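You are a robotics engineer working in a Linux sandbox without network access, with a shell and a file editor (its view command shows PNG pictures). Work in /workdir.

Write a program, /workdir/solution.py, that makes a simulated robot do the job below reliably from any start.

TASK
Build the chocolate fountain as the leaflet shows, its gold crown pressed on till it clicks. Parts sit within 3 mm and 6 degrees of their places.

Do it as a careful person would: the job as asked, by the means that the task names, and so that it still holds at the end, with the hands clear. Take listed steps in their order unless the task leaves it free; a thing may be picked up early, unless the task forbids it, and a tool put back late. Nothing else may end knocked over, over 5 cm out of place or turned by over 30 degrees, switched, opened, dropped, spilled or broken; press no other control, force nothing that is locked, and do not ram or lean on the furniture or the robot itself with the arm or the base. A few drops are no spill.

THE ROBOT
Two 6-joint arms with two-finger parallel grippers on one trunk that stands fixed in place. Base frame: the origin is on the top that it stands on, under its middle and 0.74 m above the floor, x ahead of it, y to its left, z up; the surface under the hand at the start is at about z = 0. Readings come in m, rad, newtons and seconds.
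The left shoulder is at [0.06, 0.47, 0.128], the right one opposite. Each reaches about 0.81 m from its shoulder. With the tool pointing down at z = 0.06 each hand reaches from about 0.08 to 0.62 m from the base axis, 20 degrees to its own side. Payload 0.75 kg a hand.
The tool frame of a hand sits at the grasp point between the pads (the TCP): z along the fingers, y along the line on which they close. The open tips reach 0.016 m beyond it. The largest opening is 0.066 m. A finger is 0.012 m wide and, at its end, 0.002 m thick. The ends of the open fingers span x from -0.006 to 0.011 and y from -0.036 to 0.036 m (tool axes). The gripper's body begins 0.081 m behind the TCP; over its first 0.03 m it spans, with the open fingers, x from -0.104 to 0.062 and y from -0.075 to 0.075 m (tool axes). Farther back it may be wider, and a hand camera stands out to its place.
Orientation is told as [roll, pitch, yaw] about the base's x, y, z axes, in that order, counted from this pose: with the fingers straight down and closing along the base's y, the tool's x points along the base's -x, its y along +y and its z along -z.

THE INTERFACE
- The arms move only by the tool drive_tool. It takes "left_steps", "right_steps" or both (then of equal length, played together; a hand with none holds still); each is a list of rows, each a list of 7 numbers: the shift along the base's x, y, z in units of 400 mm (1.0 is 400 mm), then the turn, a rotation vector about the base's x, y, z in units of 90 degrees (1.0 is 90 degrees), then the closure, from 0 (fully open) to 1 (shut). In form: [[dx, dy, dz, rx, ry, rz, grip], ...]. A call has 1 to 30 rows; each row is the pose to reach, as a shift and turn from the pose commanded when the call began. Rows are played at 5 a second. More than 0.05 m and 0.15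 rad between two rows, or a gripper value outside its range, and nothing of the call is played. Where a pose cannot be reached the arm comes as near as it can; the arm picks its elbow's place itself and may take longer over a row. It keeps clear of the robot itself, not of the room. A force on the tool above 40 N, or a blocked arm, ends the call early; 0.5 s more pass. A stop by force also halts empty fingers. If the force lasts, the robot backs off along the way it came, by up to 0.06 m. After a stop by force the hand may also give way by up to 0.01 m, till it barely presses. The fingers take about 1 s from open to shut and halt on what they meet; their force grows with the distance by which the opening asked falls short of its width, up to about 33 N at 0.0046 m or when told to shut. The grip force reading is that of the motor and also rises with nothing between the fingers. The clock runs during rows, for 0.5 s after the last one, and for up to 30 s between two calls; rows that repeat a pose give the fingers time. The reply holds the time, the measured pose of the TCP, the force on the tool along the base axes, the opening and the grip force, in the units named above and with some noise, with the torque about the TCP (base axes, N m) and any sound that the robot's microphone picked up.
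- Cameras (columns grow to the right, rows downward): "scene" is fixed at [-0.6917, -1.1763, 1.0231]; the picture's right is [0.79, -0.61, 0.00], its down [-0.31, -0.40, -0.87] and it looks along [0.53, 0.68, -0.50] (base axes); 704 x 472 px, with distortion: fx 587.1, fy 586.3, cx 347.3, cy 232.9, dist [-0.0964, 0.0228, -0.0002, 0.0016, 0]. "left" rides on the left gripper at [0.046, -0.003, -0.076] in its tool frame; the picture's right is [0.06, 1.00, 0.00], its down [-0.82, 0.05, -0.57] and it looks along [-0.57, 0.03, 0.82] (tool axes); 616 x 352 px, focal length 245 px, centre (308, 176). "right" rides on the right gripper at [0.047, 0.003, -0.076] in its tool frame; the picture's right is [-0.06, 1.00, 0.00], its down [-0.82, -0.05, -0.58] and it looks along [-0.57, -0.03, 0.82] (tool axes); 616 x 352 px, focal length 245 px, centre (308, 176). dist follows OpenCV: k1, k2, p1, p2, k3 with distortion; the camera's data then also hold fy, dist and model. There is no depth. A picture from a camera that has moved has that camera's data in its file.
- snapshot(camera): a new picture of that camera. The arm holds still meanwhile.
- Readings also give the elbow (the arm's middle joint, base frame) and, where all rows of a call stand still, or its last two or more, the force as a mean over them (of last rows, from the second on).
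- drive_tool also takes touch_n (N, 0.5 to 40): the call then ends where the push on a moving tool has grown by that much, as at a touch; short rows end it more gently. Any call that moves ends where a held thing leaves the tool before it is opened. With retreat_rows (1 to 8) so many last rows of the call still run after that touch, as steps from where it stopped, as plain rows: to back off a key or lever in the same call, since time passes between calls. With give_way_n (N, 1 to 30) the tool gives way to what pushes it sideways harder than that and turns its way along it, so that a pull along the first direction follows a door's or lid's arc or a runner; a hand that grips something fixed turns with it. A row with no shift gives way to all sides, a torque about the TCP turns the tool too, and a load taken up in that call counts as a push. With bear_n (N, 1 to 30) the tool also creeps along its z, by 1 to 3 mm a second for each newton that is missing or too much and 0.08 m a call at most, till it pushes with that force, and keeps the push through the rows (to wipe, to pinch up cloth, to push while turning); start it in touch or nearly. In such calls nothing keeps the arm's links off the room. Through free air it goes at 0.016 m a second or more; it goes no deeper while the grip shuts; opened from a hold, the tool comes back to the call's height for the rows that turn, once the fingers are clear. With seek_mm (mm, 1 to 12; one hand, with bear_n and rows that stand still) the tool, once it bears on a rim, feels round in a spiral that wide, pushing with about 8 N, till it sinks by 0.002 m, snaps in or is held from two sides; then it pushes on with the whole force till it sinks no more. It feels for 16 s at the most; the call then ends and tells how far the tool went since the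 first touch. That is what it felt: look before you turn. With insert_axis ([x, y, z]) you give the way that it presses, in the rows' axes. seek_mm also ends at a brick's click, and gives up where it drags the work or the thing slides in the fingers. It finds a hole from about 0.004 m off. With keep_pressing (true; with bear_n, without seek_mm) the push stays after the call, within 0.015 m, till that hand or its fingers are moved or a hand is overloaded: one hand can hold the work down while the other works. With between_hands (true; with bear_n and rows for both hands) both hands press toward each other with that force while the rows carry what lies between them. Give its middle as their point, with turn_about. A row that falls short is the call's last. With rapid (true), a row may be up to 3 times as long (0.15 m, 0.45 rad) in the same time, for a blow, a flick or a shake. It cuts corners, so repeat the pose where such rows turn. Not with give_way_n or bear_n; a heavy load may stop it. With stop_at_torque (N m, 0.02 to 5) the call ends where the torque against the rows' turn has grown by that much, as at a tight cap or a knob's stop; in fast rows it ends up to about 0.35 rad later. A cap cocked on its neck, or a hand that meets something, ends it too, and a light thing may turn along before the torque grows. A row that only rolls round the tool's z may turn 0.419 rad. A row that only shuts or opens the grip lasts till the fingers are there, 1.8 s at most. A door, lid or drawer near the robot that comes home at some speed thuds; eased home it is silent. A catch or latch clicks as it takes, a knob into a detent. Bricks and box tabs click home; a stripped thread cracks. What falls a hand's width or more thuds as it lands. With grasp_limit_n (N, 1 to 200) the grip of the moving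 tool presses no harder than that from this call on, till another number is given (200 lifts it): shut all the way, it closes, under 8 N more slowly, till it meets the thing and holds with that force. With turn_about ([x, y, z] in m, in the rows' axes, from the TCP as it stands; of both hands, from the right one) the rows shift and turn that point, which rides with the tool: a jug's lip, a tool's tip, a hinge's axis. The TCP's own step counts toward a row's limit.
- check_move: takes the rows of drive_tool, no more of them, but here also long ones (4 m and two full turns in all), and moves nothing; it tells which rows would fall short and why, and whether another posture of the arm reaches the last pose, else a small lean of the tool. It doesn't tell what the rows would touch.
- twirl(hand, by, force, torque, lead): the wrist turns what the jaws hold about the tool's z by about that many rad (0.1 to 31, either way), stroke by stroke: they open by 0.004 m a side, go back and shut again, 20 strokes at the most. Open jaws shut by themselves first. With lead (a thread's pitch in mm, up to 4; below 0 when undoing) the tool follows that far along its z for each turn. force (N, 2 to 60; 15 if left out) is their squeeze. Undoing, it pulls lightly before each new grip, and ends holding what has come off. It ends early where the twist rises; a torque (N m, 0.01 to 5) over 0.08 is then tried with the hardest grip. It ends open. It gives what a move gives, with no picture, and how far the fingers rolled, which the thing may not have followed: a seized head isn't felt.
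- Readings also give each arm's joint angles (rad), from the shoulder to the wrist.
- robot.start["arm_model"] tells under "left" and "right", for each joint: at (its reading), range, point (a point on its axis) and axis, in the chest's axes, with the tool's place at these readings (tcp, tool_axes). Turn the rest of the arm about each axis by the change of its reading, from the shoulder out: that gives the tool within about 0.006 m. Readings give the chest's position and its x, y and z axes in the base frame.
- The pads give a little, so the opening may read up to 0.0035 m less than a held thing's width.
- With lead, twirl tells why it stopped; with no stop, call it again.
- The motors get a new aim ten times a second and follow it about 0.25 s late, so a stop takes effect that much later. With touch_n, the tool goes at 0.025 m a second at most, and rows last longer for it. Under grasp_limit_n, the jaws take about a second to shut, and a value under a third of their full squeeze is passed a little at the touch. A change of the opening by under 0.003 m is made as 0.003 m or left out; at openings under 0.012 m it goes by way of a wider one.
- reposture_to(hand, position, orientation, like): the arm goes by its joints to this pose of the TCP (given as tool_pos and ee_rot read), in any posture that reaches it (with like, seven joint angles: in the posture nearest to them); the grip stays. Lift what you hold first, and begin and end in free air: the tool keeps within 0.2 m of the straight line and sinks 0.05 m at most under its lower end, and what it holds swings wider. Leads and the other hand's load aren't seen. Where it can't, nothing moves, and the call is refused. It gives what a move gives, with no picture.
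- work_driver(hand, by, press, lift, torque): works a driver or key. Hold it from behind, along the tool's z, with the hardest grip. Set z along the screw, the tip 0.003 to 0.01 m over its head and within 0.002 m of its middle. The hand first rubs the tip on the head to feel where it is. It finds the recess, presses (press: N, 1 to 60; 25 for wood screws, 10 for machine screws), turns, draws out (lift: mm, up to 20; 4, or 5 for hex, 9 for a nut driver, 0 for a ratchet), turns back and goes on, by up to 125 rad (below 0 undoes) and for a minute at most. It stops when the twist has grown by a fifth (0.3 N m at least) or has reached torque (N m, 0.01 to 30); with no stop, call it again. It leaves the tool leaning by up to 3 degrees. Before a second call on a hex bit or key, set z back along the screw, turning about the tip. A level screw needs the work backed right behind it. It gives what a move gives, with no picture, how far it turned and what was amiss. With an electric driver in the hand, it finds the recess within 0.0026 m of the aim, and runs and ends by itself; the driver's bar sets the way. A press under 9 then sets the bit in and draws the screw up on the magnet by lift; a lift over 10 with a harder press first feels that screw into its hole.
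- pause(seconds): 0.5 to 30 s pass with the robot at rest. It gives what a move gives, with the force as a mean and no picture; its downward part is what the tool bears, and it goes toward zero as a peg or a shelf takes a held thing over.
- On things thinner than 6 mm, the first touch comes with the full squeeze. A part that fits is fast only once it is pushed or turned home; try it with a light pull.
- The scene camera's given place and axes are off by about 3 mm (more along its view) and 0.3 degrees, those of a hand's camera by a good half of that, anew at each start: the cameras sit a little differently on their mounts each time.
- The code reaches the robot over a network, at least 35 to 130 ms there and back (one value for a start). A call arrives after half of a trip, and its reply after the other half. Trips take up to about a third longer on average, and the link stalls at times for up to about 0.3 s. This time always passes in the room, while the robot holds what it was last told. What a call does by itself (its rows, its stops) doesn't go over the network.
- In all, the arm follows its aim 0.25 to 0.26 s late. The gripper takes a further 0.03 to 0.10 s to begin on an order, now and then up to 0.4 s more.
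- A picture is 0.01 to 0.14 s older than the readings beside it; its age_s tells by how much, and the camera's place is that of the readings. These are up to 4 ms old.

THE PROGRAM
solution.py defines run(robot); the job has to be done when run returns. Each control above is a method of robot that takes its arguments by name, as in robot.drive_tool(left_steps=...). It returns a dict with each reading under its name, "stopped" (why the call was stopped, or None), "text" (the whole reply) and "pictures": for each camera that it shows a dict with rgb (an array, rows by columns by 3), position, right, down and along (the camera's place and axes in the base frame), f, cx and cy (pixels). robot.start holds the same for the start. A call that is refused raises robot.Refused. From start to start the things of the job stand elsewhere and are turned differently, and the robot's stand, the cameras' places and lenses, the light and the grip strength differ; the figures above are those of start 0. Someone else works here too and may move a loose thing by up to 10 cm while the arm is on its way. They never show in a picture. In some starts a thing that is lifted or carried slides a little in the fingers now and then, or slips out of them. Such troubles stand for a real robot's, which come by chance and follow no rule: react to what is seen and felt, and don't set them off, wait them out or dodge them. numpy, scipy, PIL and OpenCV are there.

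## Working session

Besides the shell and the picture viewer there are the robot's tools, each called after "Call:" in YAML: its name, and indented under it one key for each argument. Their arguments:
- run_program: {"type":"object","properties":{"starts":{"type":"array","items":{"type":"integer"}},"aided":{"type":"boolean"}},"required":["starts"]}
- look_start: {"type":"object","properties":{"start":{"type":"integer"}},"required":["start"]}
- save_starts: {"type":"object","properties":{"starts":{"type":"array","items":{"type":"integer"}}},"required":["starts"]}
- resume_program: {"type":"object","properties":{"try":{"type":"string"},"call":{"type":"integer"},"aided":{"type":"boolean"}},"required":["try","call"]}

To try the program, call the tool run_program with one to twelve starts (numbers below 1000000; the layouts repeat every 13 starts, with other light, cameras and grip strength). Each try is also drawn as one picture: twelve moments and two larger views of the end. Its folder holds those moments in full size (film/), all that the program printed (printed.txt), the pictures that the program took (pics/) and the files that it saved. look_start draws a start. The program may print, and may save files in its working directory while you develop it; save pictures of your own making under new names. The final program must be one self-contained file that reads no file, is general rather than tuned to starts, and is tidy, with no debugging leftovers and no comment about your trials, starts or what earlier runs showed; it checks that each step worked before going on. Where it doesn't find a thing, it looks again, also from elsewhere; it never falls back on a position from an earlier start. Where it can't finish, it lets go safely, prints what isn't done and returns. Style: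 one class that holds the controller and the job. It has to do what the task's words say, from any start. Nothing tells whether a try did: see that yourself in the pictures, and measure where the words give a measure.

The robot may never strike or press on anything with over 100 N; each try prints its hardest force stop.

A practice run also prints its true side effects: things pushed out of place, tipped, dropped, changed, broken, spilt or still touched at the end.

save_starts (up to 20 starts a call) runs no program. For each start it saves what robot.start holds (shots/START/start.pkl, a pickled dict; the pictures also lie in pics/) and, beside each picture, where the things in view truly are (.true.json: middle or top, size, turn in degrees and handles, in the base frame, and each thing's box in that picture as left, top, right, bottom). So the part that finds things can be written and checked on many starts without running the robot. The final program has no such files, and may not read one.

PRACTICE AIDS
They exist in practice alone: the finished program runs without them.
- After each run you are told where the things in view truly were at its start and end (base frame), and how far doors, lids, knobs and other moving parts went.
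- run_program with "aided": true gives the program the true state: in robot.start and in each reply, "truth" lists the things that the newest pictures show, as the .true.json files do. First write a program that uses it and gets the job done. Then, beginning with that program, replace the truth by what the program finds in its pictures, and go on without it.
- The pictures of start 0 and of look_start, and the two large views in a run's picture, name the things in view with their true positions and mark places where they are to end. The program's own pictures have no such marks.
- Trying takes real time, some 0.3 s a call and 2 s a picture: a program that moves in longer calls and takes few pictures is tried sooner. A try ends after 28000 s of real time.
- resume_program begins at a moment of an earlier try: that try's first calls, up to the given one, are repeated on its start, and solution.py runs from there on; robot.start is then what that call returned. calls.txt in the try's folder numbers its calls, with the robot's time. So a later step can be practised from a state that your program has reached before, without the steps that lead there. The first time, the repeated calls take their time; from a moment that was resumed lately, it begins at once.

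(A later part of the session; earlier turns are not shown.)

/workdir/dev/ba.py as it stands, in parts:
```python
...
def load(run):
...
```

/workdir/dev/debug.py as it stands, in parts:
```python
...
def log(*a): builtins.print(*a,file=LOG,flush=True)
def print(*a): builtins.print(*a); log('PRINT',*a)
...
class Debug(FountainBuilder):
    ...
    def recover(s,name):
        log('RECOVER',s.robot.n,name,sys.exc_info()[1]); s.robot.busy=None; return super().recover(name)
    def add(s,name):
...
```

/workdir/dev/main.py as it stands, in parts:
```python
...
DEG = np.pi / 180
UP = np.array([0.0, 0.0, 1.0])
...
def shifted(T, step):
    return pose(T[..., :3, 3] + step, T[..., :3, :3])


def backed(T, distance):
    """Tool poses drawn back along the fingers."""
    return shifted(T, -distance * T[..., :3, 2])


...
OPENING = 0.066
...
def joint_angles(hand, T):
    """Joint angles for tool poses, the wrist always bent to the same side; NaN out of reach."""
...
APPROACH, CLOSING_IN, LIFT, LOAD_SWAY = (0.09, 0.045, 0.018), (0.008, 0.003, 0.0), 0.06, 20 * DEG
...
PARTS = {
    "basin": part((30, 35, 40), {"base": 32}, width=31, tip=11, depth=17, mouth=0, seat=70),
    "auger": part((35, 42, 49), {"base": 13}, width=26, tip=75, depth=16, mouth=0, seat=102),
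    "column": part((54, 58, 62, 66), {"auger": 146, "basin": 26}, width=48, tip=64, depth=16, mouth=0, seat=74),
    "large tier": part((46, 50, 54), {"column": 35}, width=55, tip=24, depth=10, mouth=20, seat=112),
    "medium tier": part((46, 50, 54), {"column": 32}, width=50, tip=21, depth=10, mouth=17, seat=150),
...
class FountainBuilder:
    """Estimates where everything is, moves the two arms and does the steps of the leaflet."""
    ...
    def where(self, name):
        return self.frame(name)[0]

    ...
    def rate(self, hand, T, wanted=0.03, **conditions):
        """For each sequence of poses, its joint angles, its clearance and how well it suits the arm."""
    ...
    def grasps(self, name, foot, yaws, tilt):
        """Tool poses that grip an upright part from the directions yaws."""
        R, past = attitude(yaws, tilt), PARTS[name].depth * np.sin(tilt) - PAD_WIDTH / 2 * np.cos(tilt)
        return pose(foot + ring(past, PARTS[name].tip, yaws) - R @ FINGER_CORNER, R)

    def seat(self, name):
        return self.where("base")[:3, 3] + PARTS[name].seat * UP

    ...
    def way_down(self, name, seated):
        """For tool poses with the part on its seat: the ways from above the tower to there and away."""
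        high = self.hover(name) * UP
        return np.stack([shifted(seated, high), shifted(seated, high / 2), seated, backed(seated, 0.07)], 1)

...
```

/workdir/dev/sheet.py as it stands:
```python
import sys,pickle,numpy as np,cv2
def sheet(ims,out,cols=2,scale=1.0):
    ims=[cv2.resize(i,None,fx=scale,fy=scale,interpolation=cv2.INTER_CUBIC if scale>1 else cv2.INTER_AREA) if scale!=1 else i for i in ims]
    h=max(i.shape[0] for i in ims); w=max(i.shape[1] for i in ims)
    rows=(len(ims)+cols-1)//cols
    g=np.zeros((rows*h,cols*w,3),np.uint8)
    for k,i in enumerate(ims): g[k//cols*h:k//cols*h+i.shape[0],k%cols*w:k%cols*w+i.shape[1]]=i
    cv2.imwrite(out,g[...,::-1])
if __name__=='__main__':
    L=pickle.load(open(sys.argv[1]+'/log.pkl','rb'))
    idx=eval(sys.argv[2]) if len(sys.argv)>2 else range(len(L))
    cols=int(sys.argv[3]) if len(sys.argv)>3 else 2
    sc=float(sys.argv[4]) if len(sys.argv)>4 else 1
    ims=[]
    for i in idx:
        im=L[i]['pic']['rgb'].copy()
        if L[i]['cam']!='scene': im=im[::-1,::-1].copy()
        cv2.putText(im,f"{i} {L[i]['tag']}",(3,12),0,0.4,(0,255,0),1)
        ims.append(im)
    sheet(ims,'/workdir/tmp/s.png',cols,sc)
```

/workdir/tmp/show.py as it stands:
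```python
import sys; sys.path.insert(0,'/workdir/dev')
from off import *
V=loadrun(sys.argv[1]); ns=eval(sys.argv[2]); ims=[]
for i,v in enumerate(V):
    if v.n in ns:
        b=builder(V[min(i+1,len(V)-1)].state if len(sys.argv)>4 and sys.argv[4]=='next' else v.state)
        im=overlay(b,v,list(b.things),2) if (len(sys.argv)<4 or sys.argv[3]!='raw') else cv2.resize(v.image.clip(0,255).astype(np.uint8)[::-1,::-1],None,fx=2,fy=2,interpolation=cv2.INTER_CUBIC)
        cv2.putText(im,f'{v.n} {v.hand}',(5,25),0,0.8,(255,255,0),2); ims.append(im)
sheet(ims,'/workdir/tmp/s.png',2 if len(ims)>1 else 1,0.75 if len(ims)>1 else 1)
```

```bash
cd /workdir && cat > dev/ov.sh <<'EOF'
#!/bin/bash
# compact overview of runs: dev/ov.sh 030
for d in runs/$1_start*; do echo "== $d  $(grep -c check_move $d/log.txt) refusals"; grep -E "PRINT|MOVED|REFUSED|Traceback|^   !" $d/log.txt | grep -vE "every row|check_move|PRINT cpu|heard: snap|is built" | awk '/MOVED/{k=$3 $4; if(k==last) next; last=k} {print}' | cut -c1-170; done
EOF
chmod +x dev/ov.sh; sed -i "s/log('RECOVER',s.robot.n,name,sys.exc_info()\[1\]); s.robot.busy=None; return super().recover(name)/log('RECOVER',s.robot.n,name); s.robot.busy=name if s.things[name].parent in HANDS else None; return super().recover(name)/" dev/debug.py
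grep -n "def line_up" -A24 dev/src_ctx5a/i_place.py
L=runs/030_start113/log.txt; awk '/drive 372 /,/RECOVER 392/' $L | grep -vE "^    fit" | cut -c1-220 | sed 's/  */ /g'
```

```text
42:    def line_up(self, hand, name, onto, gate):
43-        """Lowers the held part in ever smaller steps to just above a gate, upright and on its axis."""
44-        seen_at = np.inf
45-        for _ in range(40):
46-            left = self.misfit(name, onto, gate).height - gate
47-            if left < 0.65 * seen_at - 1 * MM:
48-                self.observe(hand, name, onto)
49-                seen_at = left
50-            misfit = self.misfit(name, onto, gate)
51-            left = misfit.height - gate
52-            if left < 1.3 * MM:
53-                return
54-            turn = misfit.turn * (left > 10 * MM and np.linalg.norm(misfit.turn) > 0.7 * DEG)
55-            step = (misfit.aside * (0.9 if left > 10 * MM else 0.6) - np.clip(0.3 * left, 1 * MM, 25 * MM) * UP
56-                    + np.cross(turn, self.where(hand)[:3, 3] - misfit.mouth))
57-            self.shift(hand, step, turn, pace=6 * MM)
58-
59-    def enter(self, hand, name, onto, gate):
60-        """Pushes the mouth through a gate; feels for the hole if the part stands on the rim."""
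61-        self.shift(hand, -6 * MM * UP, pace=3 * MM)
62-        self.observe(hand, name, onto)
63-        if self.misfit(name, onto, gate).height > gate - 2.5 * MM:
64-            self.drive(hand, np.zeros((3, 3)), bear_n=5, seek_mm=3, insert_axis=[0, 0, -1])
65-            self.observe(hand, name, onto)
66-        if self.misfit(name, onto, gate).height > gate - 2.5 * MM:
 drive 372 right cmd [ 0.7 0.1 -14.8] [-0. -0. 0.] got [ -0. -1.1 -13. ] [ 0.2 -0.1 0. ] gap 53.1 F [-0.3 1.7 5. ] | h 71.4 aside 0.73 1.14 turn [-0.6 0. ]
 drive 373 right cmd [ 0.7 1. -10.9] [-0. 0. 0.] got [ 0.4 1.2 -11.3] [ 0.1 -0.1 0.1] gap 53.1 F [0.4 1.6 4.2] | h 60.0 aside 0.32 -0.09 turn [-0.7 0.1]
 OBS 375 | h 60.3 aside 0.17 0.04 turn [-0.7 0.1]
 drive 376 right cmd [ 0.2 0.3 -7.6] [-0.7 0.1 0. ] got [ 1.5 -0. -8. ] [-0.5 0. -0.1] gap 53.1 F [-0.6 1.6 3.3] | h 52.3 aside -1.28 0.21 turn [-0.2 0. ]
 drive 377 right cmd [-1.2 0.2 -5.2] [-0. 0. 0.] got [-0.1 -0.7 -5.5] [-0.1 0. -0.1] gap 53.1 F [-0.2 1.2 4.9] | h 46.8 aside -1.21 0.93 turn [-0.2 -0. ]
 OBS 379 | h 46.8 aside -1.37 0.84 turn [-0.2 0.1]
 drive 380 right cmd [-1.2 0.8 -3.5] [-0. 0. 0.] got [-0.5 -0.2 -2.6] [ 0.1 0. -0. ] gap 53.1 F [0.6 1.4 5.2] | h 44.2 aside -0.91 1.00 turn [-0.3 0. ]
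 drive 381 right cmd [-0.5 0.6 -2.8] [-0. 0. 0.] got [-1.2 1.2 -3.8] [-0.1 -0. 0.1] gap 53.1 F [-1.3 -3.3 2.3] | h 40.4 aside 0.25 -0.15 turn [-0.3 0.1]
 OBS 383 | h 40.3 aside 0.34 -0.17 turn [-0.2 0. ]
 drive 384 right cmd [ 0.2 -0.1 -1.6] [-0. 0. 0.] got [-0.4 -0. -1.3] [-0.2 0.2 0.1] gap 53.1 F [0.6 0.3 2.8] | h 39.0 aside 0.77 -0.06 turn [ 0. -0.1]
 drive 385 right cmd [ 0.5 -0. -1.2] [ 0. -0. 0.] got [ 0.3 0.3 -0.7] [-0.1 -0.1 -0.1] gap 53.1 F [-0.8 -1.6 3.4] | h 38.3 aside 0.44 -0.33 turn [ 0.1 -0. ]
 drive 386 right cmd [ 0.3 -0.2 -1. ] [ 0. -0. 0.] got [-0. 0.7 -2.4] [-0. -0. 0.1] gap 53.1 F [-1. -2.4 3.8] | h 35.9 aside 0.49 -1.01 turn [ 0.2 -0. ]
 OBS 388 | h 36.0 aside 0.39 -1.01 turn [0.1 0. ]
 drive 389 right cmd [-0. -0. -6.] [0. 0. 0.] got [ 0. 0.8 -1.7] [ 0.2 -0.4 0.4] gap 53.1 F [0. 0.7 6.3] | h 34.3 aside 0.19 -1.95 turn [-0.1 0.5]
 OBS 391 | h 34.7 aside 0.11 -1.78 turn [0.2 0.1]
 ! 392 drive_tool stopped in row 3 (right hand): it sank and bears again, or is held from two sides; the commanded pose is now the measured one ['the right tool went since the first touch: [-0.0012, -0.0014, -0.0351]',
 drive 392 right cmd [0. 0. 0.] got [ -1.2 -1.5 -35. ] [ 1.1 -0.3 1.5] gap 52.9 F [-1.3 -4.7 -0.4] {'bear_n': 5, 'seek_mm': 3, 'insert_axis': [0, 0, -1]} | h -0.4 aside 1.17 -0.70 turn [-0.9 0.4]
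PRINT Trouble with the large tier: stopped in row 3 (right hand): it sank and bears again, or is held from two sides; the commanded pose is now the measured one
RECOVER 392 large tier None
```

```bash
cd /workdir && L=runs/030_start116/log.txt; awk '/PLAN guide/{n++} n==1' $L | grep -E "fit (69|70[0-2])" | cut -c1-160; awk '/PLAN guide/{n++} n==4' $L | grep -E "fit 8[12]" | cut -c1-160; python3 tmp/show.py 030_start116 "[696,698,700,702]"
```

```text
    fit 694 right guide+0 n0 sc 0.65 sur 1.1 [-0.2  0.2  2.7] [ 0.3 -0.1 -0.1]
    fit 694 right guide+0 n0 sc 0.67 sur 0.2 [-0.2  0.3  2.8] [ 0.3 -0.1 -0.1]
    fit 696 right guide+0 n0 sc 0.51 sur 1.8 [-0.4 -0.3  2. ] [ 0.2 -0.   0.1]
    fit 696 right guide+0 n0 sc 0.52 sur 0.3 [-0.4 -0.3  2. ] [0.2 0.  0.1]
    fit 698 right guide+0 n0 sc 0.52 sur 1.7 [-0.  -0.4  1.6] [-0.2  0.   0.1]
    fit 698 right guide+0 n0 sc 0.52 sur 0.2 [-0.1 -0.4  1.6] [-0.1  0.   0.1]
    fit 700 right guide+0 n0 sc 0.46 sur 0.3 [ 0.  -0.2  0.7] [-0.   0.  -0.1]
    fit 700 right guide+0 n0 sc 0.46 sur 0.1 [ 0.  -0.2  0.7] [-0.  -0.  -0.1]
    fit 702 right guide+0 n0 sc 0.42 sur 0.2 [-0.1  0.   0.2] [ 0.  -0.  -0.1]
    fit 702 right guide+0 n0 sc 0.43 sur 0.0 [-0.1  0.   0.2] [ 0.  -0.  -0.1]
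    fit 820 right guide+0 n0 sc 0.67 sur 0.7 [-0.4  0.1  2. ] [ 0.1 -0.   0.1]
    fit 820 right guide+0 n0 sc 0.67 sur 0.1 [-0.4  0.1  1.9] [0.1 0.1 0.1]
    fit 822 right guide+0 n0 sc 0.51 sur 0.9 [ 0.5 -0.2  0.4] [0.2 0.1 0.1]
    fit 822 right guide+0 n0 sc 0.52 sur 0.1 [ 0.6 -0.2  0.4] [0.2 0.  0.1]
    fit 824 right guide+0 n0 sc 0.52 sur 0.3 [-0.1 -0.2  0.7] [ 0.1 -0.   0.2]
    fit 824 right guide+0 n0 sc 0.52 sur 0.1 [-0.1 -0.2  0.6] [0.1 0.  0.2]
    fit 826 right guide+0 n0 sc 0.47 sur 0.1 [ 0.1  0.1 -0.1] [-0.   0.   0.1]
    fit 826 right guide+0 n0 sc 0.47 sur 0.1 [ 0.1  0.1 -0.1] [-0.   0.   0.1]
    fit 828 right guide+0 n0 sc 0.46 sur 1.2 [ 0.2  0.5 -0.3] [-0.1  0.   0.1]
    fit 828 right guide+0 n0 sc 0.46 sur 0.7 [ 0.2  0.4 -0.2] [-0.1  0.   0.1]
```

View /workdir/tmp/s.png

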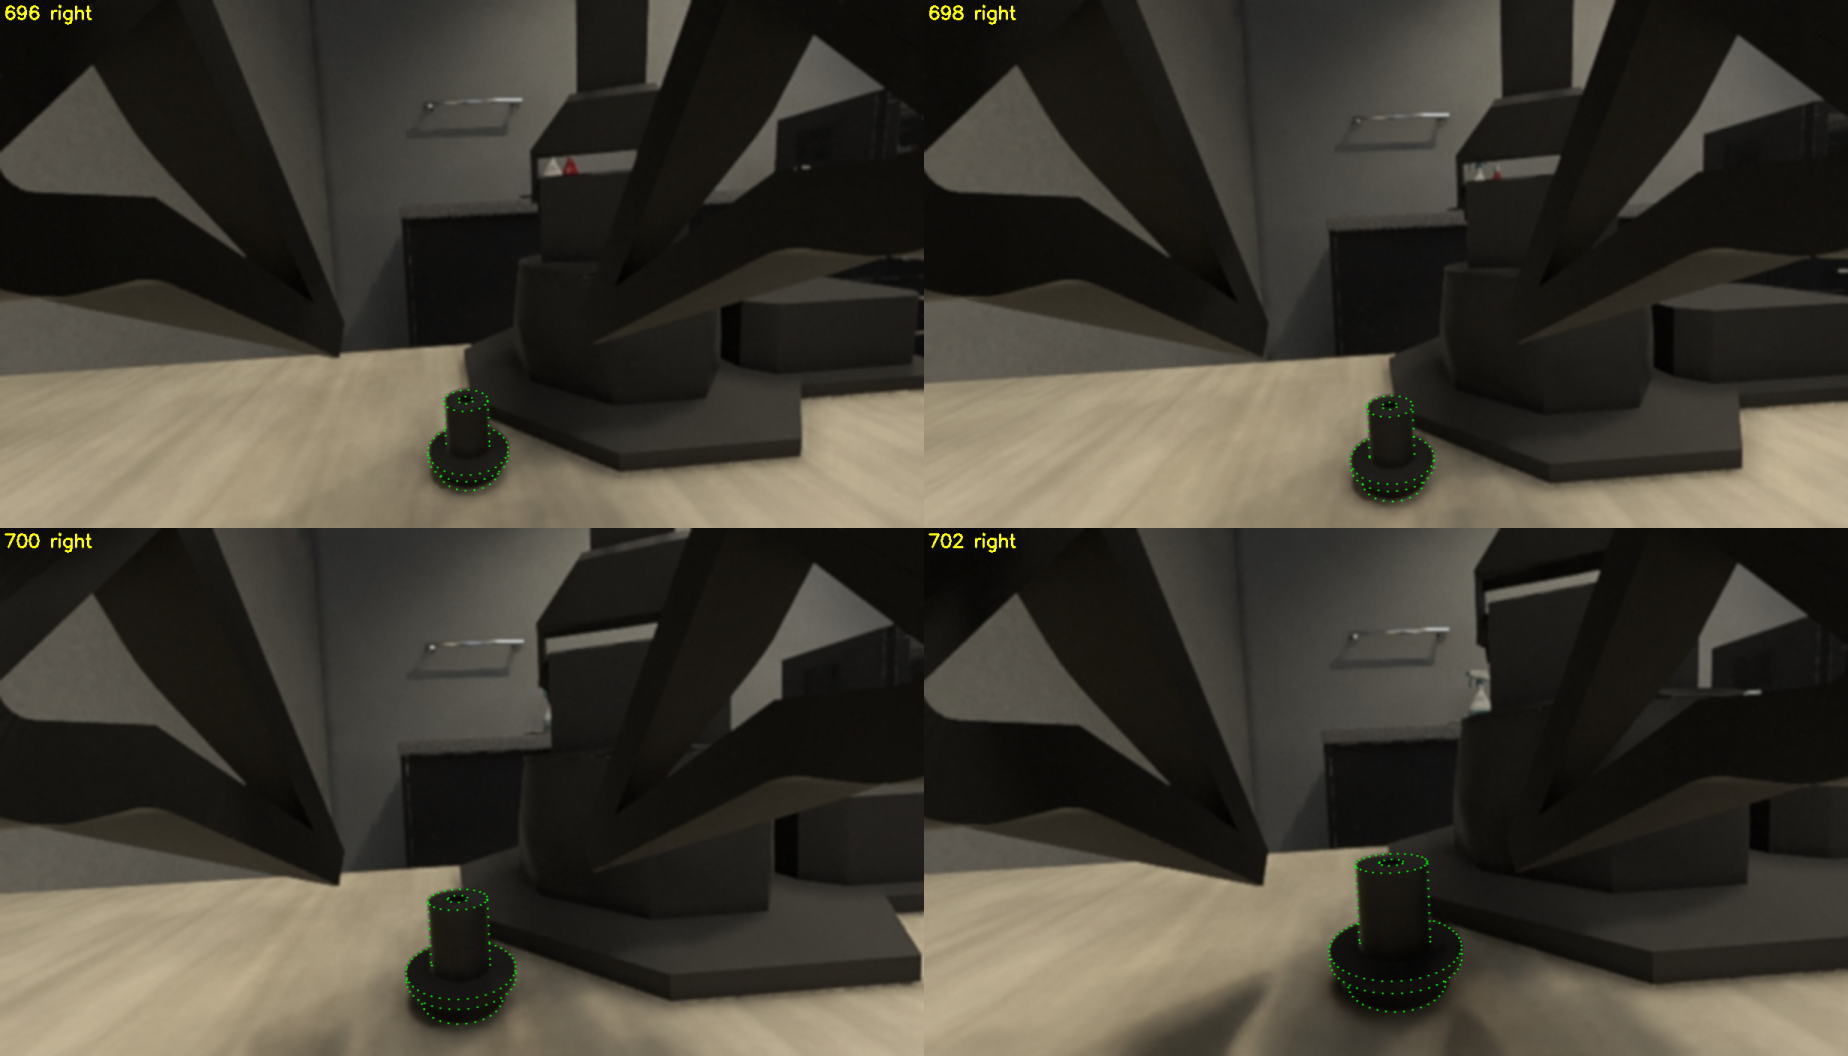

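```bash
cd /workdir && cat dev/off.py | head -40; ls runs/030_start116/*.pkl; cat > tmp/t4.py <<'EOF'
import sys; sys.path.insert(0,'dev')
import pickle, numpy as np
import main as M
from main import *
b=FountainBuilder.__new__(FountainBuilder); b.__dict__.update(pickle.load(open('runs/030_start116/state_628.pkl','rb')))
name='guide'; hand='right'; yaws=np.arange(0,360,15)*DEG
print(b.where(name)[:3,3])
print('     ',' '.join('%4d'%(y/DEG) for y in yaws))
for tilt in np.array([0,15,30,42,50,58])*DEG:
    way = b.way_down(name, b.grasps(name, b.seat(name), yaws, tilt))
    _, room, ease = b.rate(hand, way, near=[name] + b.tower, gap=PARTS[name].width, avoid=())
    grasp = b.grasps(name, b.where(name)[:3, 3], yaws, tilt)
    way = np.stack([backed(grasp, APPROACH[0]), backed(grasp, APPROACH[1]), grasp, shifted(grasp, LIFT * UP)], 1)
    q, space, merit = b.rate(hand, way, near=[name], gap=OPENING, avoid=())
    print('%4d '%(tilt/DEG),' '.join('%4.0f'%(s*1e3) if np.isfinite(s) else '   .' for s in space),' room %.0f'%(room[ease.argmax()]*1e3))
    qq=joint_angles(hand,grasp)/DEG
    print('   q6',' '.join('%4.0f'%x for x in qq[:,5])); print('   q3',' '.join('%4.0f'%x for x in qq[:,2]))
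EOF
python3 tmp/t4.py
```

```text
import sys,pickle,time; sys.path.insert(0,'/workdir/dev')
from main import *
from sheet import sheet
np.set_printoptions(precision=2,suppress=True,linewidth=200)
NAMES={'base':'fountain base','basin':'fountain basin','auger':'auger','holder':'auger holder','column':'fountain column','large tier':'large fountain tier','medium tier':'medium fountain tier','small tier':'small fountain tier','crown':'fountain crown','guide':'auger guide','leaflet':'fountain leaflet'}
def overlay(b,view,names,sc=2,half=None):
    now=b.motors,b.gap; b.motors,b.gap=view.motors,view.gap
    P,_=b.edges_in_view(view,names); b.motors,b.gap=now
    im=cv2.resize(view.image.clip(0,255).astype(np.uint8),None,fx=sc,fy=sc,interpolation=cv2.INTER_CUBIC); U=(project(view,P)+0.5)*sc-0.5
    for a in U[::2]: cv2.circle(im,tuple(int(x) for x in np.round(a*8)),5,(0,255,0),-1,cv2.LINE_AA,3)
    if half and len(U):
        m=((U.min(0)+U.max(0))/2).astype(int); k=half*sc; im=cv2.copyMakeBorder(im,k,k,k,k,0)[m[1]:m[1]+2*k,m[0]:m[0]+2*k]
    return np.ascontiguousarray(im[::-1,::-1])
def oldlog(run):
    L=pickle.load(open(f'/workdir/runs/{run}/log.pkl','rb')); T={}
    for l in L[::-1]:
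        for t in l.get('truth') or []: T[t['name']]=t
    s=int(run.split('start')[1])%13; st=pickle.load(open(f'/workdir/shots/{s}/start.pkl','rb'))
    b=FountainBuilder(Record(start=st,Refused=ValueError))
    def view(l):
        b.take(l['last']); v=develop(l['pic']); v.hand,v.motors,v.gap=l['cam'],b.motors,b.gap; return v
    return L,T,b,view
import glob
def loadrun(run):
    d=glob.glob(f'/workdir/runs/{run}*')[0]; V=pickle.load(open(d+'/views.pkl','rb')); out=[]
    for r in V:
        v=develop({**r['pic'],'rgb':np.load(f"{d}/v/{r['n']}.npy")}); v.hand,v.motors,v.gap,v.n,v.state,v.truth=r['hand'],r['motors'],r['gap'],r['n'],r['state'],r['truth']; out.append(v)
    return out
def builder(state):
    b=FountainBuilder.__new__(FountainBuilder); b.__dict__.update(pickle.loads(state)); return b
runs/030_start116/state_127.pkl
runs/030_start116/state_152.pkl
runs/030_start116/state_189.pkl
runs/030_start116/state_212.pkl
runs/030_start116/state_286.pkl
runs/030_start116/state_312.pkl
runs/030_start116/state_368.pkl
runs/030_start116/state_391.pkl
runs/030_start116/state_443.pkl
runs/030_start116/state_468.pkl
runs/030_start116/state_524.pkl
runs/030_start116/state_547.pkl
runs/030_start116/state_628.pkl
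runs/030_start116/state_63.pkl
runs/030_start116/state_83.pkl
runs/030_start116/state_835.pkl
runs/030_start116/state_880.pkl
runs/030_start116/views.pkl
[ 1.67695570e-01 -3.81860319e-01 -2.35934971e-06]
         0   14   29   45   59   75   90  105  119  135  150  165  180  195  210  225  239  255  270  285  300  315  330  345
   0     8    9    9   10    8    9    3   -4   -7   -6   -8   -3  -11  -18  -18    .  -18  -16   -1   -8   -8   -6   -5    2  room -inf
   q6   38   24    9   -6  -20  -35  -50  -64  -79  -94 -109 -125 -140 -155 -170  174  159  143  128  113   98   83   68   53
   q3  157  157  157  157  157  157  157  157  157  158  158  158  158  158  158  158  158  158  158  158  158  158  157  157
  14    -9  -13  -19  -20  -14   -6  -15  -15   -8   -4   -2    0    1   -7    .    .   -8   -1    1   -2   -2   -6  -14  -15  room -inf
   q6   67   44   18  -11  -38  -62  -81  -98 -112 -124 -135 -146 -156 -165 -174  176  167  158  148  138  127  115  102   86
   q3  163  164  165  165  165  164  162  160  158  156  154  153  151  150  150  150  150  151  152  154  156  158  160  161
  29   -15  -27    .    .  -30  -17  -15  -15   -7   -2    0    1    6   13    .    .    .    7    2    1   -2   -4  -15  -15  room -inf
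   q6  107   85   43  -28  -77 -103 -118 -129 -138 -145 -151 -158 -164 -170 -176  178  171  165  159  153  146  139  131  121
   q3  168  171  173  174  172  169  165  161  157  153  150  147  145  143  142  142  143  144  146  149  152  156  160  164
  42   -21    .    .    .    .    .  -15  -15   -2   -2   -1    3    6    .    .    .    .    .    3    0   -2   -2  -15  -15  room 77
   q6  137  124   98  -86 -120 -134 -142 -148 -152 -155 -159 -163 -168 -172 -177  178  173  169  164  160  156  153  149  144
   q3  171  176  179  180  177  172  166  161  155  151  146  143  140  138  137  136  137  139  142  145  149  154  159  165
  50   -24    .    .    .    .    .  -15  -15   -1   -2   -1    3    6    .    .    .    .    .    3   -1   -2   -2  -13  -15  room 77
   q6  153  148  141 -145 -146 -152 -155 -157 -159 -161 -163 -166 -170 -173 -177  178  174  170  167  164  161  159  158  156
   q3  171  177  182  183  179  173  166  160  154  148  144  140  136  134  133  133  134  136  139  143  147  153  158  165
  58   -24    .    .    .    .    .  -15  -15   -1   -2   -2    2    .    .    .    .    .    .    .   -1   -2   -2  -10  -15  room 77
   q6  167  168  171 -173 -169 -167 -166 -165 -165 -165 -166 -168 -171 -174 -178  179  175  172  169  167  165  165  165  166
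   q3  170  177  183  184  179  172  165  158  152  146  141  137  133  131  130  130  131  133  136  140  145  151  157  164
```

```bash
cd /workdir && f(){ grep -vE "^    fit|^   !|MOVED" runs/030_start$1/log.txt | grep -B$3 -A$4 "drive $2 " | sed 's/  */ /g; s/ \(left\|right\) cmd//; s/{.*}/SEEK/' | cut -c1-190; echo; }; f 111 183 7 4; f 115 191 7 4; f 112 705 6 3; f 114 785 6 3
```

```text
 OBS 174 | h 15.9 aside 0.31 -1.16 turn [-0.1 0. ] yaw -32.2
 drive 175 [ 0.2 -0.7 -1. ] [-0. 0. 0.] got [ 0.4 -0.2 -0.8] [-0. 0. 0.1] gap 23.7 F [-2.2 3.6 1.9] | h 15.1 aside -0.02 -0.91 turn [-0.1 -0. ] yaw -32.1
 drive 176 [-0. -0.5 -1. ] [-0. -0. 0.] got [ 0.4 -0.5 -0.3] [-0.1 -0.1 -0. ] gap 23.7 F [-0.5 1.8 3.3] | h 14.8 aside -0.51 -0.26 turn [-0. 0.] yaw -32.1
 drive 177 [-0.3 -0.2 -1. ] [-0. 0. 0.] got [ 0.3 0.2 -1.2] [ 0.1 -0. 0.1] gap 23.7 F [-2.1 3.7 1.6] | h 13.6 aside -0.80 -0.67 turn [-0.2 0. ] yaw -32.0
 OBS 179 | h 13.5 aside -0.89 -0.52 turn [-0.1 0.1] yaw -32.2
 drive 180 [-0. -0. -6.] [0. 0. 0.] got [ 0.2 -1.4 -2.9] [-0.3 -0.3 -0.1] gap 23.7 F [ 1.5 -0.6 8. ] | h 10.5 aside -1.64 1.40 turn [0.2 0.4] yaw -32.2
 OBS 182 | h 10.6 aside -0.51 -0.15 turn [-0.7 -0.3] yaw -32.6
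 drive 183 [0. 0. 0.] got [ 2.2 1.4 -11.2] [-1.7 -0.1 1.8] gap 23.0 F [ 3.2 -7.6 10.1] SEEK | h -0.7 aside -2.83 1.21 turn [ 0.9 -0.1] yaw -30.8
 OBS 185 | h -0.2 aside -0.78 -0.75 turn [ 0.1 -1.1] yaw -30.6
 drive 186 [0. 0. 0.] got [ 1.3 4.2 -6.4] [1.3 0.3 0.1] gap 40.0 F [-0.7 -0.3 3.5] 
 drive 187 [-28.6 37.7 51.6] [0. 0. 0.] got [-25.1 36.1 32.5] [1.8 1.1 0.1] gap 40.0 F [ 8.8 -11.6 0.9] 
 drive 188 [-3.4 1.6 19.1] [-1.8 -1.1 -0.1] got [-3.6 3.2 15.6] [-1.1 -0.7 -0.3] gap 40.0 F [ 2.8 -3.5 -3.7] 

 drive 182 [ 1.5 0.9 -1.5] [0. 0. 0.] got [ 1.4 1.2 -1.4] [ 0. 0. -0.] gap 24.5 F [ 1.8 -1.9 4. ] | h 16.8 aside 1.05 0.34 turn [0.4 0.1] yaw -92.0
 drive 183 [ 0.6 0.2 -1.1] [0. 0. 0.] got [ 0.2 0.6 -1.7] [ 0. 0. -0.] gap 24.5 F [ 1.5 -2.1 5.2] | h 15.1 aside 0.84 -0.26 turn [0.4 0.1] yaw -92.0
 OBS 185 | h 15.0 aside 0.84 -0.41 turn [0.4 0. ] yaw -92.1
 drive 186 [ 0.5 -0.2 -1. ] [0. 0. 0.] got [ 0.5 -0. -0.4] [ 0. -0.1 0.1] gap 24.5 F [ 1.5 -2.4 4.3] | h 14.6 aside 0.20 -0.40 turn [0.4 0.1] yaw -92.0
 drive 187 [ 0.1 -0.2 -1. ] [ 0. 0. -0.] got [ 0.2 -0.2 -0.4] [-0.1 -0.1 -0. ] gap 24.5 F [ 1.4 -1.9 4.5] | h 14.2 aside -0.13 -0.11 turn [0.4 0.2] yaw -92.0
 drive 188 [-0. -0. -6.] [0. 0. 0.] got [ 0.4 -0.2 -3.4] [-0.2 0.1 0. ] gap 24.5 F [-1.1 0. 5.2] | h 10.8 aside -0.39 0.48 turn [0.7 0.1] yaw -92.0
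 OBS 190 | h 10.9 aside -0.37 0.55 turn [0.7 0.1] yaw -92.0
 drive 191 [0. 0. 0.] got [ 0.7 -0.5 -12.1] [-1.2 -0. 1.4] gap 24.1 F [-0.1 1.6 8.3] SEEK | h -1.2 aside -1.06 2.99 turn [1.9 0.2] yaw -90.7
 OBS 193 | h 0.1 aside -0.34 -0.12 turn [ 0.7 -0.3] yaw -90.4
 drive 194 [0. 0. 0.] got [-0. -0.1 -0.1] [ 0.1 -0.1 0.1] gap 39.9 F [ 3.4 -3.8 2.2] 
 drive 195 [-2.2 48.3 50.7] [0. 0. 0.] got [ 3.1 47.1 23.7] [ 2.3 1.5 -0.6] gap 39.9 F [ 10.3 -11.2 0.6] 
 drive 196 [-5.4 1.1 26.9] [-2.3 -1.5 0.6] got [-4.6 4.5 26.2] [-1.8 -1.4 0.6] gap 39.9 F [ 6.5 -4.5 -2.3] 

 drive 697 [-0.2 0.2 -1.6] [-0. 0. 0.] got [-0. -0.4 -2.6] [-0. 0.1 0. ] gap 18.3 F [ 6.3 13.4 4. ] | h 10.8 aside -0.30 0.76 turn [-0.3 0.2]
 OBS 699 | h 10.8 aside -0.31 0.83 turn [-0.2 0.3]
 drive 700 [-0.2 0.5 -1. ] [-0. 0. 0.] got [0.1 0.2 0.3] [ 0.1 -0.1 -0.1] gap 18.3 F [ 6.6 11.2 4.1] | h 11.0 aside -0.51 0.58 turn [-0.4 0.4]
 drive 701 [-0.3 0.3 -1. ] [-0. 0. 0.] got [ 0.2 -0.6 -2. ] [-0. 0. -0.1] gap 18.3 F [ 6.4 12.1 4.1] | h 9.0 aside -0.68 1.18 turn [-0.4 0.4]
 drive 702 [-0. -0. -6.] [0. 0. 0.] got [-0.3 0.5 -3.3] [ 0.3 -0.1 -0. ] gap 18.3 F [ 5. 10.1 3.6] | h 5.7 aside -0.45 0.47 turn [-0.6 0.5]
 OBS 704 | h 5.8 aside -0.66 0.29 turn [-0.8 0.6]
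 drive 705 [0. 0. 0.] got [-1.2 -1. -5.6] [ 2.7 -1.7 -0.7] gap 18.3 F [-0.3 -3. 5.5] SEEK | h 0.3 aside -0.57 -0.54 turn [-3.5 2.3]
 OBS 707 | h 1.1 aside -0.07 0.43 turn [-0.5 0.7]
 drive 708 [-0. -0. -2.1] [0. 0. 0.] got [-0.1 -0.2 0.1] [-0.1 0.1 0. ] gap 18.3 F [ 2. 3.8 12.3] | h 1.2 aside 0.08 0.68 turn [-0.4 0.6]
 OBS 710 | h 1.1 aside -0.14 0.26 turn [-0.5 0.6]

 drive 776 [ 0.6 -0.2 -1.4] [-0. -0. 0.] got [-0.4 0.1 -0.9] [ 0.1 -0.1 -0. ] gap 18.0 F [ 7.1 13.2 5.5] | h 11.7 aside 1.34 -0.49 turn [-0.3 0. ]
 OBS 778 | h 11.7 aside 1.35 -0.58 turn [-0.5 0. ]
 drive 779 [ 0.8 -0.4 -1.1] [-0. 0. 0.] got [-0. -0.5 -2.7] [-0.1 0.1 0. ] gap 18.0 F [ 7.2 13.7 4.3] | h 9.1 aside 1.44 -0.05 turn [-0.4 -0.1]
 OBS 781 | h 9.1 aside 1.41 -0.07 turn [-0.5 -0. ]
 drive 782 [-0. -0. -6.] [0. 0. 0.] got [ 0.9 0.2 -1.5] [ 0.2 -0.2 0.1] gap 18.0 F [ 6.9 11.2 4.3] | h 7.5 aside 0.42 -0.47 turn [-0.7 0.1]
 OBS 784 | h 7.5 aside 0.38 -0.47 turn [-0.7 0.2]
 drive 785 [0. 0. 0.] got [-0.4 -1.6 -7.7] [ 3.1 -2.3 -0.9] gap 18.2 F [-2.2 -4.4 6.9] SEEK | h -0.1 aside -0.67 -0.80 turn [-3.8 2.5]
 OBS 787 | h 1.1 aside 0.20 0.49 turn [ 3.3 -2.8]
 drive 788 [-0. -0. -2.1] [0. 0. 0.] got [-0.4 0.7 -0.1] [ 0.1 -0.1 1.1] gap 18.2 F [ 0.2 -1.2 11.3] | h 1.0 aside 0.59 -0.22 turn [ 3.3 -2.7]
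 OBS 790 | h 1.0 aside 0.49 -0.32 turn [ 3.3 -2.7]
```

```bash
cd /workdir && f(){ grep -vE "^    fit|^   !|MOVED" runs/030_start$1/log.txt | grep -B$3 -A$4 "drive $2 " | sed 's/  */ /g; s/ \(left\|right\) cmd//; s/{.*}/SEEK/' | cut -c1-190; echo; }; f 113 123 8 0; f 114 348 8 0; f 114 622 8 0; f 115 502 8 0
```

```text
 OBS 112 | h 44.8 aside 0.93 1.13 turn [0.3 0.1]
 drive 113 [ 0.8 1. -3.8] [ 0. 0. -0.] got [-1.1 1.4 -5.7] [ 0.2 0.1 -0.1] gap 30.1 F [-0.6 -0.7 0.7] | h 39.2 aside 2.11 -0.37 turn [0.1 0.1]
 OBS 115 | h 38.9 aside 2.23 -0.45 turn [0.1 0.1]
 drive 116 [ 1.3 -0.3 -2.1] [ 0. 0. -0.] got [ 0.8 0.4 -2.3] [ 0.1 0.1 -0.2] gap 30.1 F [-2.4 3.1 0.5] | h 36.6 aside 1.53 -0.90 turn [-0. -0.]
 drive 117 [ 0.9 -0.5 -1.4] [-0. -0. 0.] got [ 0.3 0. -4.1] [ 0.3 0.2 -0. ] gap 30.1 F [-8.2 7.8 -3.6] | h 32.6 aside 1.40 -1.08 turn [-0.3 -0.3]
 OBS 119 | h 32.8 aside 1.40 -0.84 turn [-0.3 -0.3]
 drive 120 [-0. -0. -6.] [0. 0. 0.] got [ 1.7 -1.9 -0.5] [-0.7 -0.4 0.1] gap 30.1 F [ 0.9 -0.9 1.8] | h 32.3 aside -0.52 1.45 turn [0.4 0.1]
 OBS 122 | h 32.0 aside -0.37 1.38 turn [0.4 0.2]
 drive 123 [0. 0. 0.] got [ 4.2 -4.2 -36.3] [-1.6 -0.5 0.4] gap 27.3 F [-2.9 2.8 4.1] SEEK | h -4.4 aside -4.80 6.45 turn [2. 0.7]

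 OBS 337 | h 43.6 aside 0.58 -0.41 turn [-0.6 0. ]
 drive 338 [ 0.3 -0.2 -2.6] [-0. 0. 0.] got [-0.5 0.4 -3.2] [0. 0. 0.] gap 53.0 F [1.4 0.9 3.8] | h 40.4 aside 1.12 -0.84 turn [-0.6 0. ]
 drive 339 [ 0.7 -0.5 -1.6] [-0. 0. 0.] got [-0.7 -0.3 -1.9] [ 0. -0. 0.1] gap 53.0 F [2.2 1.7 4.2] | h 38.5 aside 1.83 -0.56 turn [-0.6 0. ]
 OBS 341 | h 38.6 aside 1.73 -0.54 turn [-0.8 -0. ]
 drive 342 [ 1. -0.3 -1.1] [-0. -0. 0.] got [ 0.1 -0. -2.6] [-0.2 0.1 0. ] gap 53.0 F [-2.4 -2.4 2.7] | h 36.0 aside 1.70 -0.45 turn [-0.6 -0.2]
 OBS 344 | h 36.1 aside 1.55 -0.45 turn [-0.5 -0.2]
 drive 345 [-0. -0. -6.] [0. 0. 0.] got [ 0.9 1.1 -1.2] [ 0.7 -0.2 0. ] gap 53.0 F [1.9 1.1 6.4] | h 34.9 aside 0.57 -1.81 turn [-1.2 -0. ]
 OBS 347 | h 34.8 aside 0.61 -1.82 turn [-0.6 -0.1]
 drive 348 [0. 0. 0.] got [ 1.2 1.2 -11.2] [ 0.5 -0. -0.3] gap 53.0 F [-4.4 -3.5 -2.1] SEEK | h 23.6 aside -0.55 -3.21 turn [-1.2 -0.1]

 drive 611 [-0.9 -0.1 -2.3] [-0. 0. 0.] got [ 0.5 0.5 -0.1] [ 0.3 -0.1 -0.1] gap 54.2 F [0.9 2.2 5.6] | h 17.5 aside -2.07 -0.76 turn [-0.5 0.3]
 drive 612 [-1.2 -0.5 -2.2] [-0. 0. 0.] got [-0.2 -0.8 -3.8] [-0.2 0.1 0. ] gap 54.2 F [1.9 1.9 5.1] | h 13.7 aside -1.81 0.12 turn [-0.4 0.3]
 drive 613 [-1.1 0.1 -1.1] [-0. 0. 0.] got [-0.4 -0. -2.1] [-0.1 0. -0.1] gap 54.2 F [3.2 2.3 4.8] | h 11.6 aside -1.38 0.20 turn [-0.3 0.2]
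 OBS 615 | h 11.4 aside -1.63 0.06 turn [-0.3 0.2]
 drive 616 [-1. 0. -1.] [-0. 0. 0.] got [-0.2 0.3 -1.8] [-0.1 0.1 -0. ] gap 54.2 F [3.4 1.3 4.9] | h 9.6 aside -1.40 -0.17 turn [-0.2 0.2]
 OBS 618 | h 9.7 aside -1.53 0.13 turn [-0.1 0.1]
 drive 619 [-0. -0. -6.] [0. 0. 0.] got [ 0.8 1.3 -2.3] [ 1. -0.4 -0.1] gap 53.9 F [7.1 7.9 9.4] | h 7.4 aside -2.50 -1.72 turn [-1.1 0.5]
 OBS 621 | h 9.1 aside -0.68 0.04 turn [ 1.4 -3.1]
 drive 622 [0. 0. 0.] got [ 0.4 0.6 -7.2] [ 0.3 -1. 0.4] gap 53.4 F [4. 6.3 4.4] SEEK | h 1.8 aside -1.65 -0.73 turn [ 1.1 -2.1]

 drive 491 [ 0.5 -0.2 -3.3] [-0.7 0.6 0. ] got [-0.5 -0.2 -0.7] [-0. 0.1 0. ] gap 43.4 F [1.3 4. 5.1] | h 40.5 aside 0.82 -0.29 turn [-0.7 0.5]
 drive 492 [ 0.9 0. -3.1] [-0.7 0.5 0. ] got [-1.5 -1.5 -5.6] [-1.2 0.7 -0. ] gap 43.4 F [ -5.4 -10.2 -4.7] | h 34.9 aside 2.62 1.73 turn [ 0.5 -0.2]
 OBS 494 | h 35.2 aside 2.08 1.56 turn [ 0.4 -0.2]
 drive 495 [ 1.3 0.9 -1.6] [ 0. -0. 0.] got [0.3 0.1 0.1] [ 0.1 -0.1 0.1] gap 43.4 F [-3.5 -5.4 0. ] | h 35.3 aside 1.75 1.42 turn [ 0.3 -0.2]
 drive 496 [ 1. 0.8 -1.6] [ 0. -0. 0.] got [ 0.9 0.9 -4.4] [-0.5 0.3 -0.1] gap 43.4 F [ -6.6 -11.4 -4.1] | h 30.9 aside 0.97 0.67 turn [ 0.8 -0.4]
 OBS 498 | h 30.7 aside 0.90 0.64 turn [ 0.8 -0.5]
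 drive 499 [-0. -0. -6.] [0. 0. 0.] got [1.8 1.8 0.8] [ 0.7 -0.5 0.1] gap 43.4 F [0.9 2.6 6.1] | h 31.6 aside -1.08 -1.40 turn [ 0.1 -0. ]
 OBS 501 | h 31.2 aside -1.01 -1.37 turn [ 0.2 -0. ]
 drive 502 [0. 0. 0.] got [ 1.4 0.2 -31.2] [ 0.6 -0.9 0.1] gap 43.4 F [-1.3 -3.2 -0.7] SEEK | h -0.0 aside -2.77 -1.89 turn [-0.5 0.9]
```

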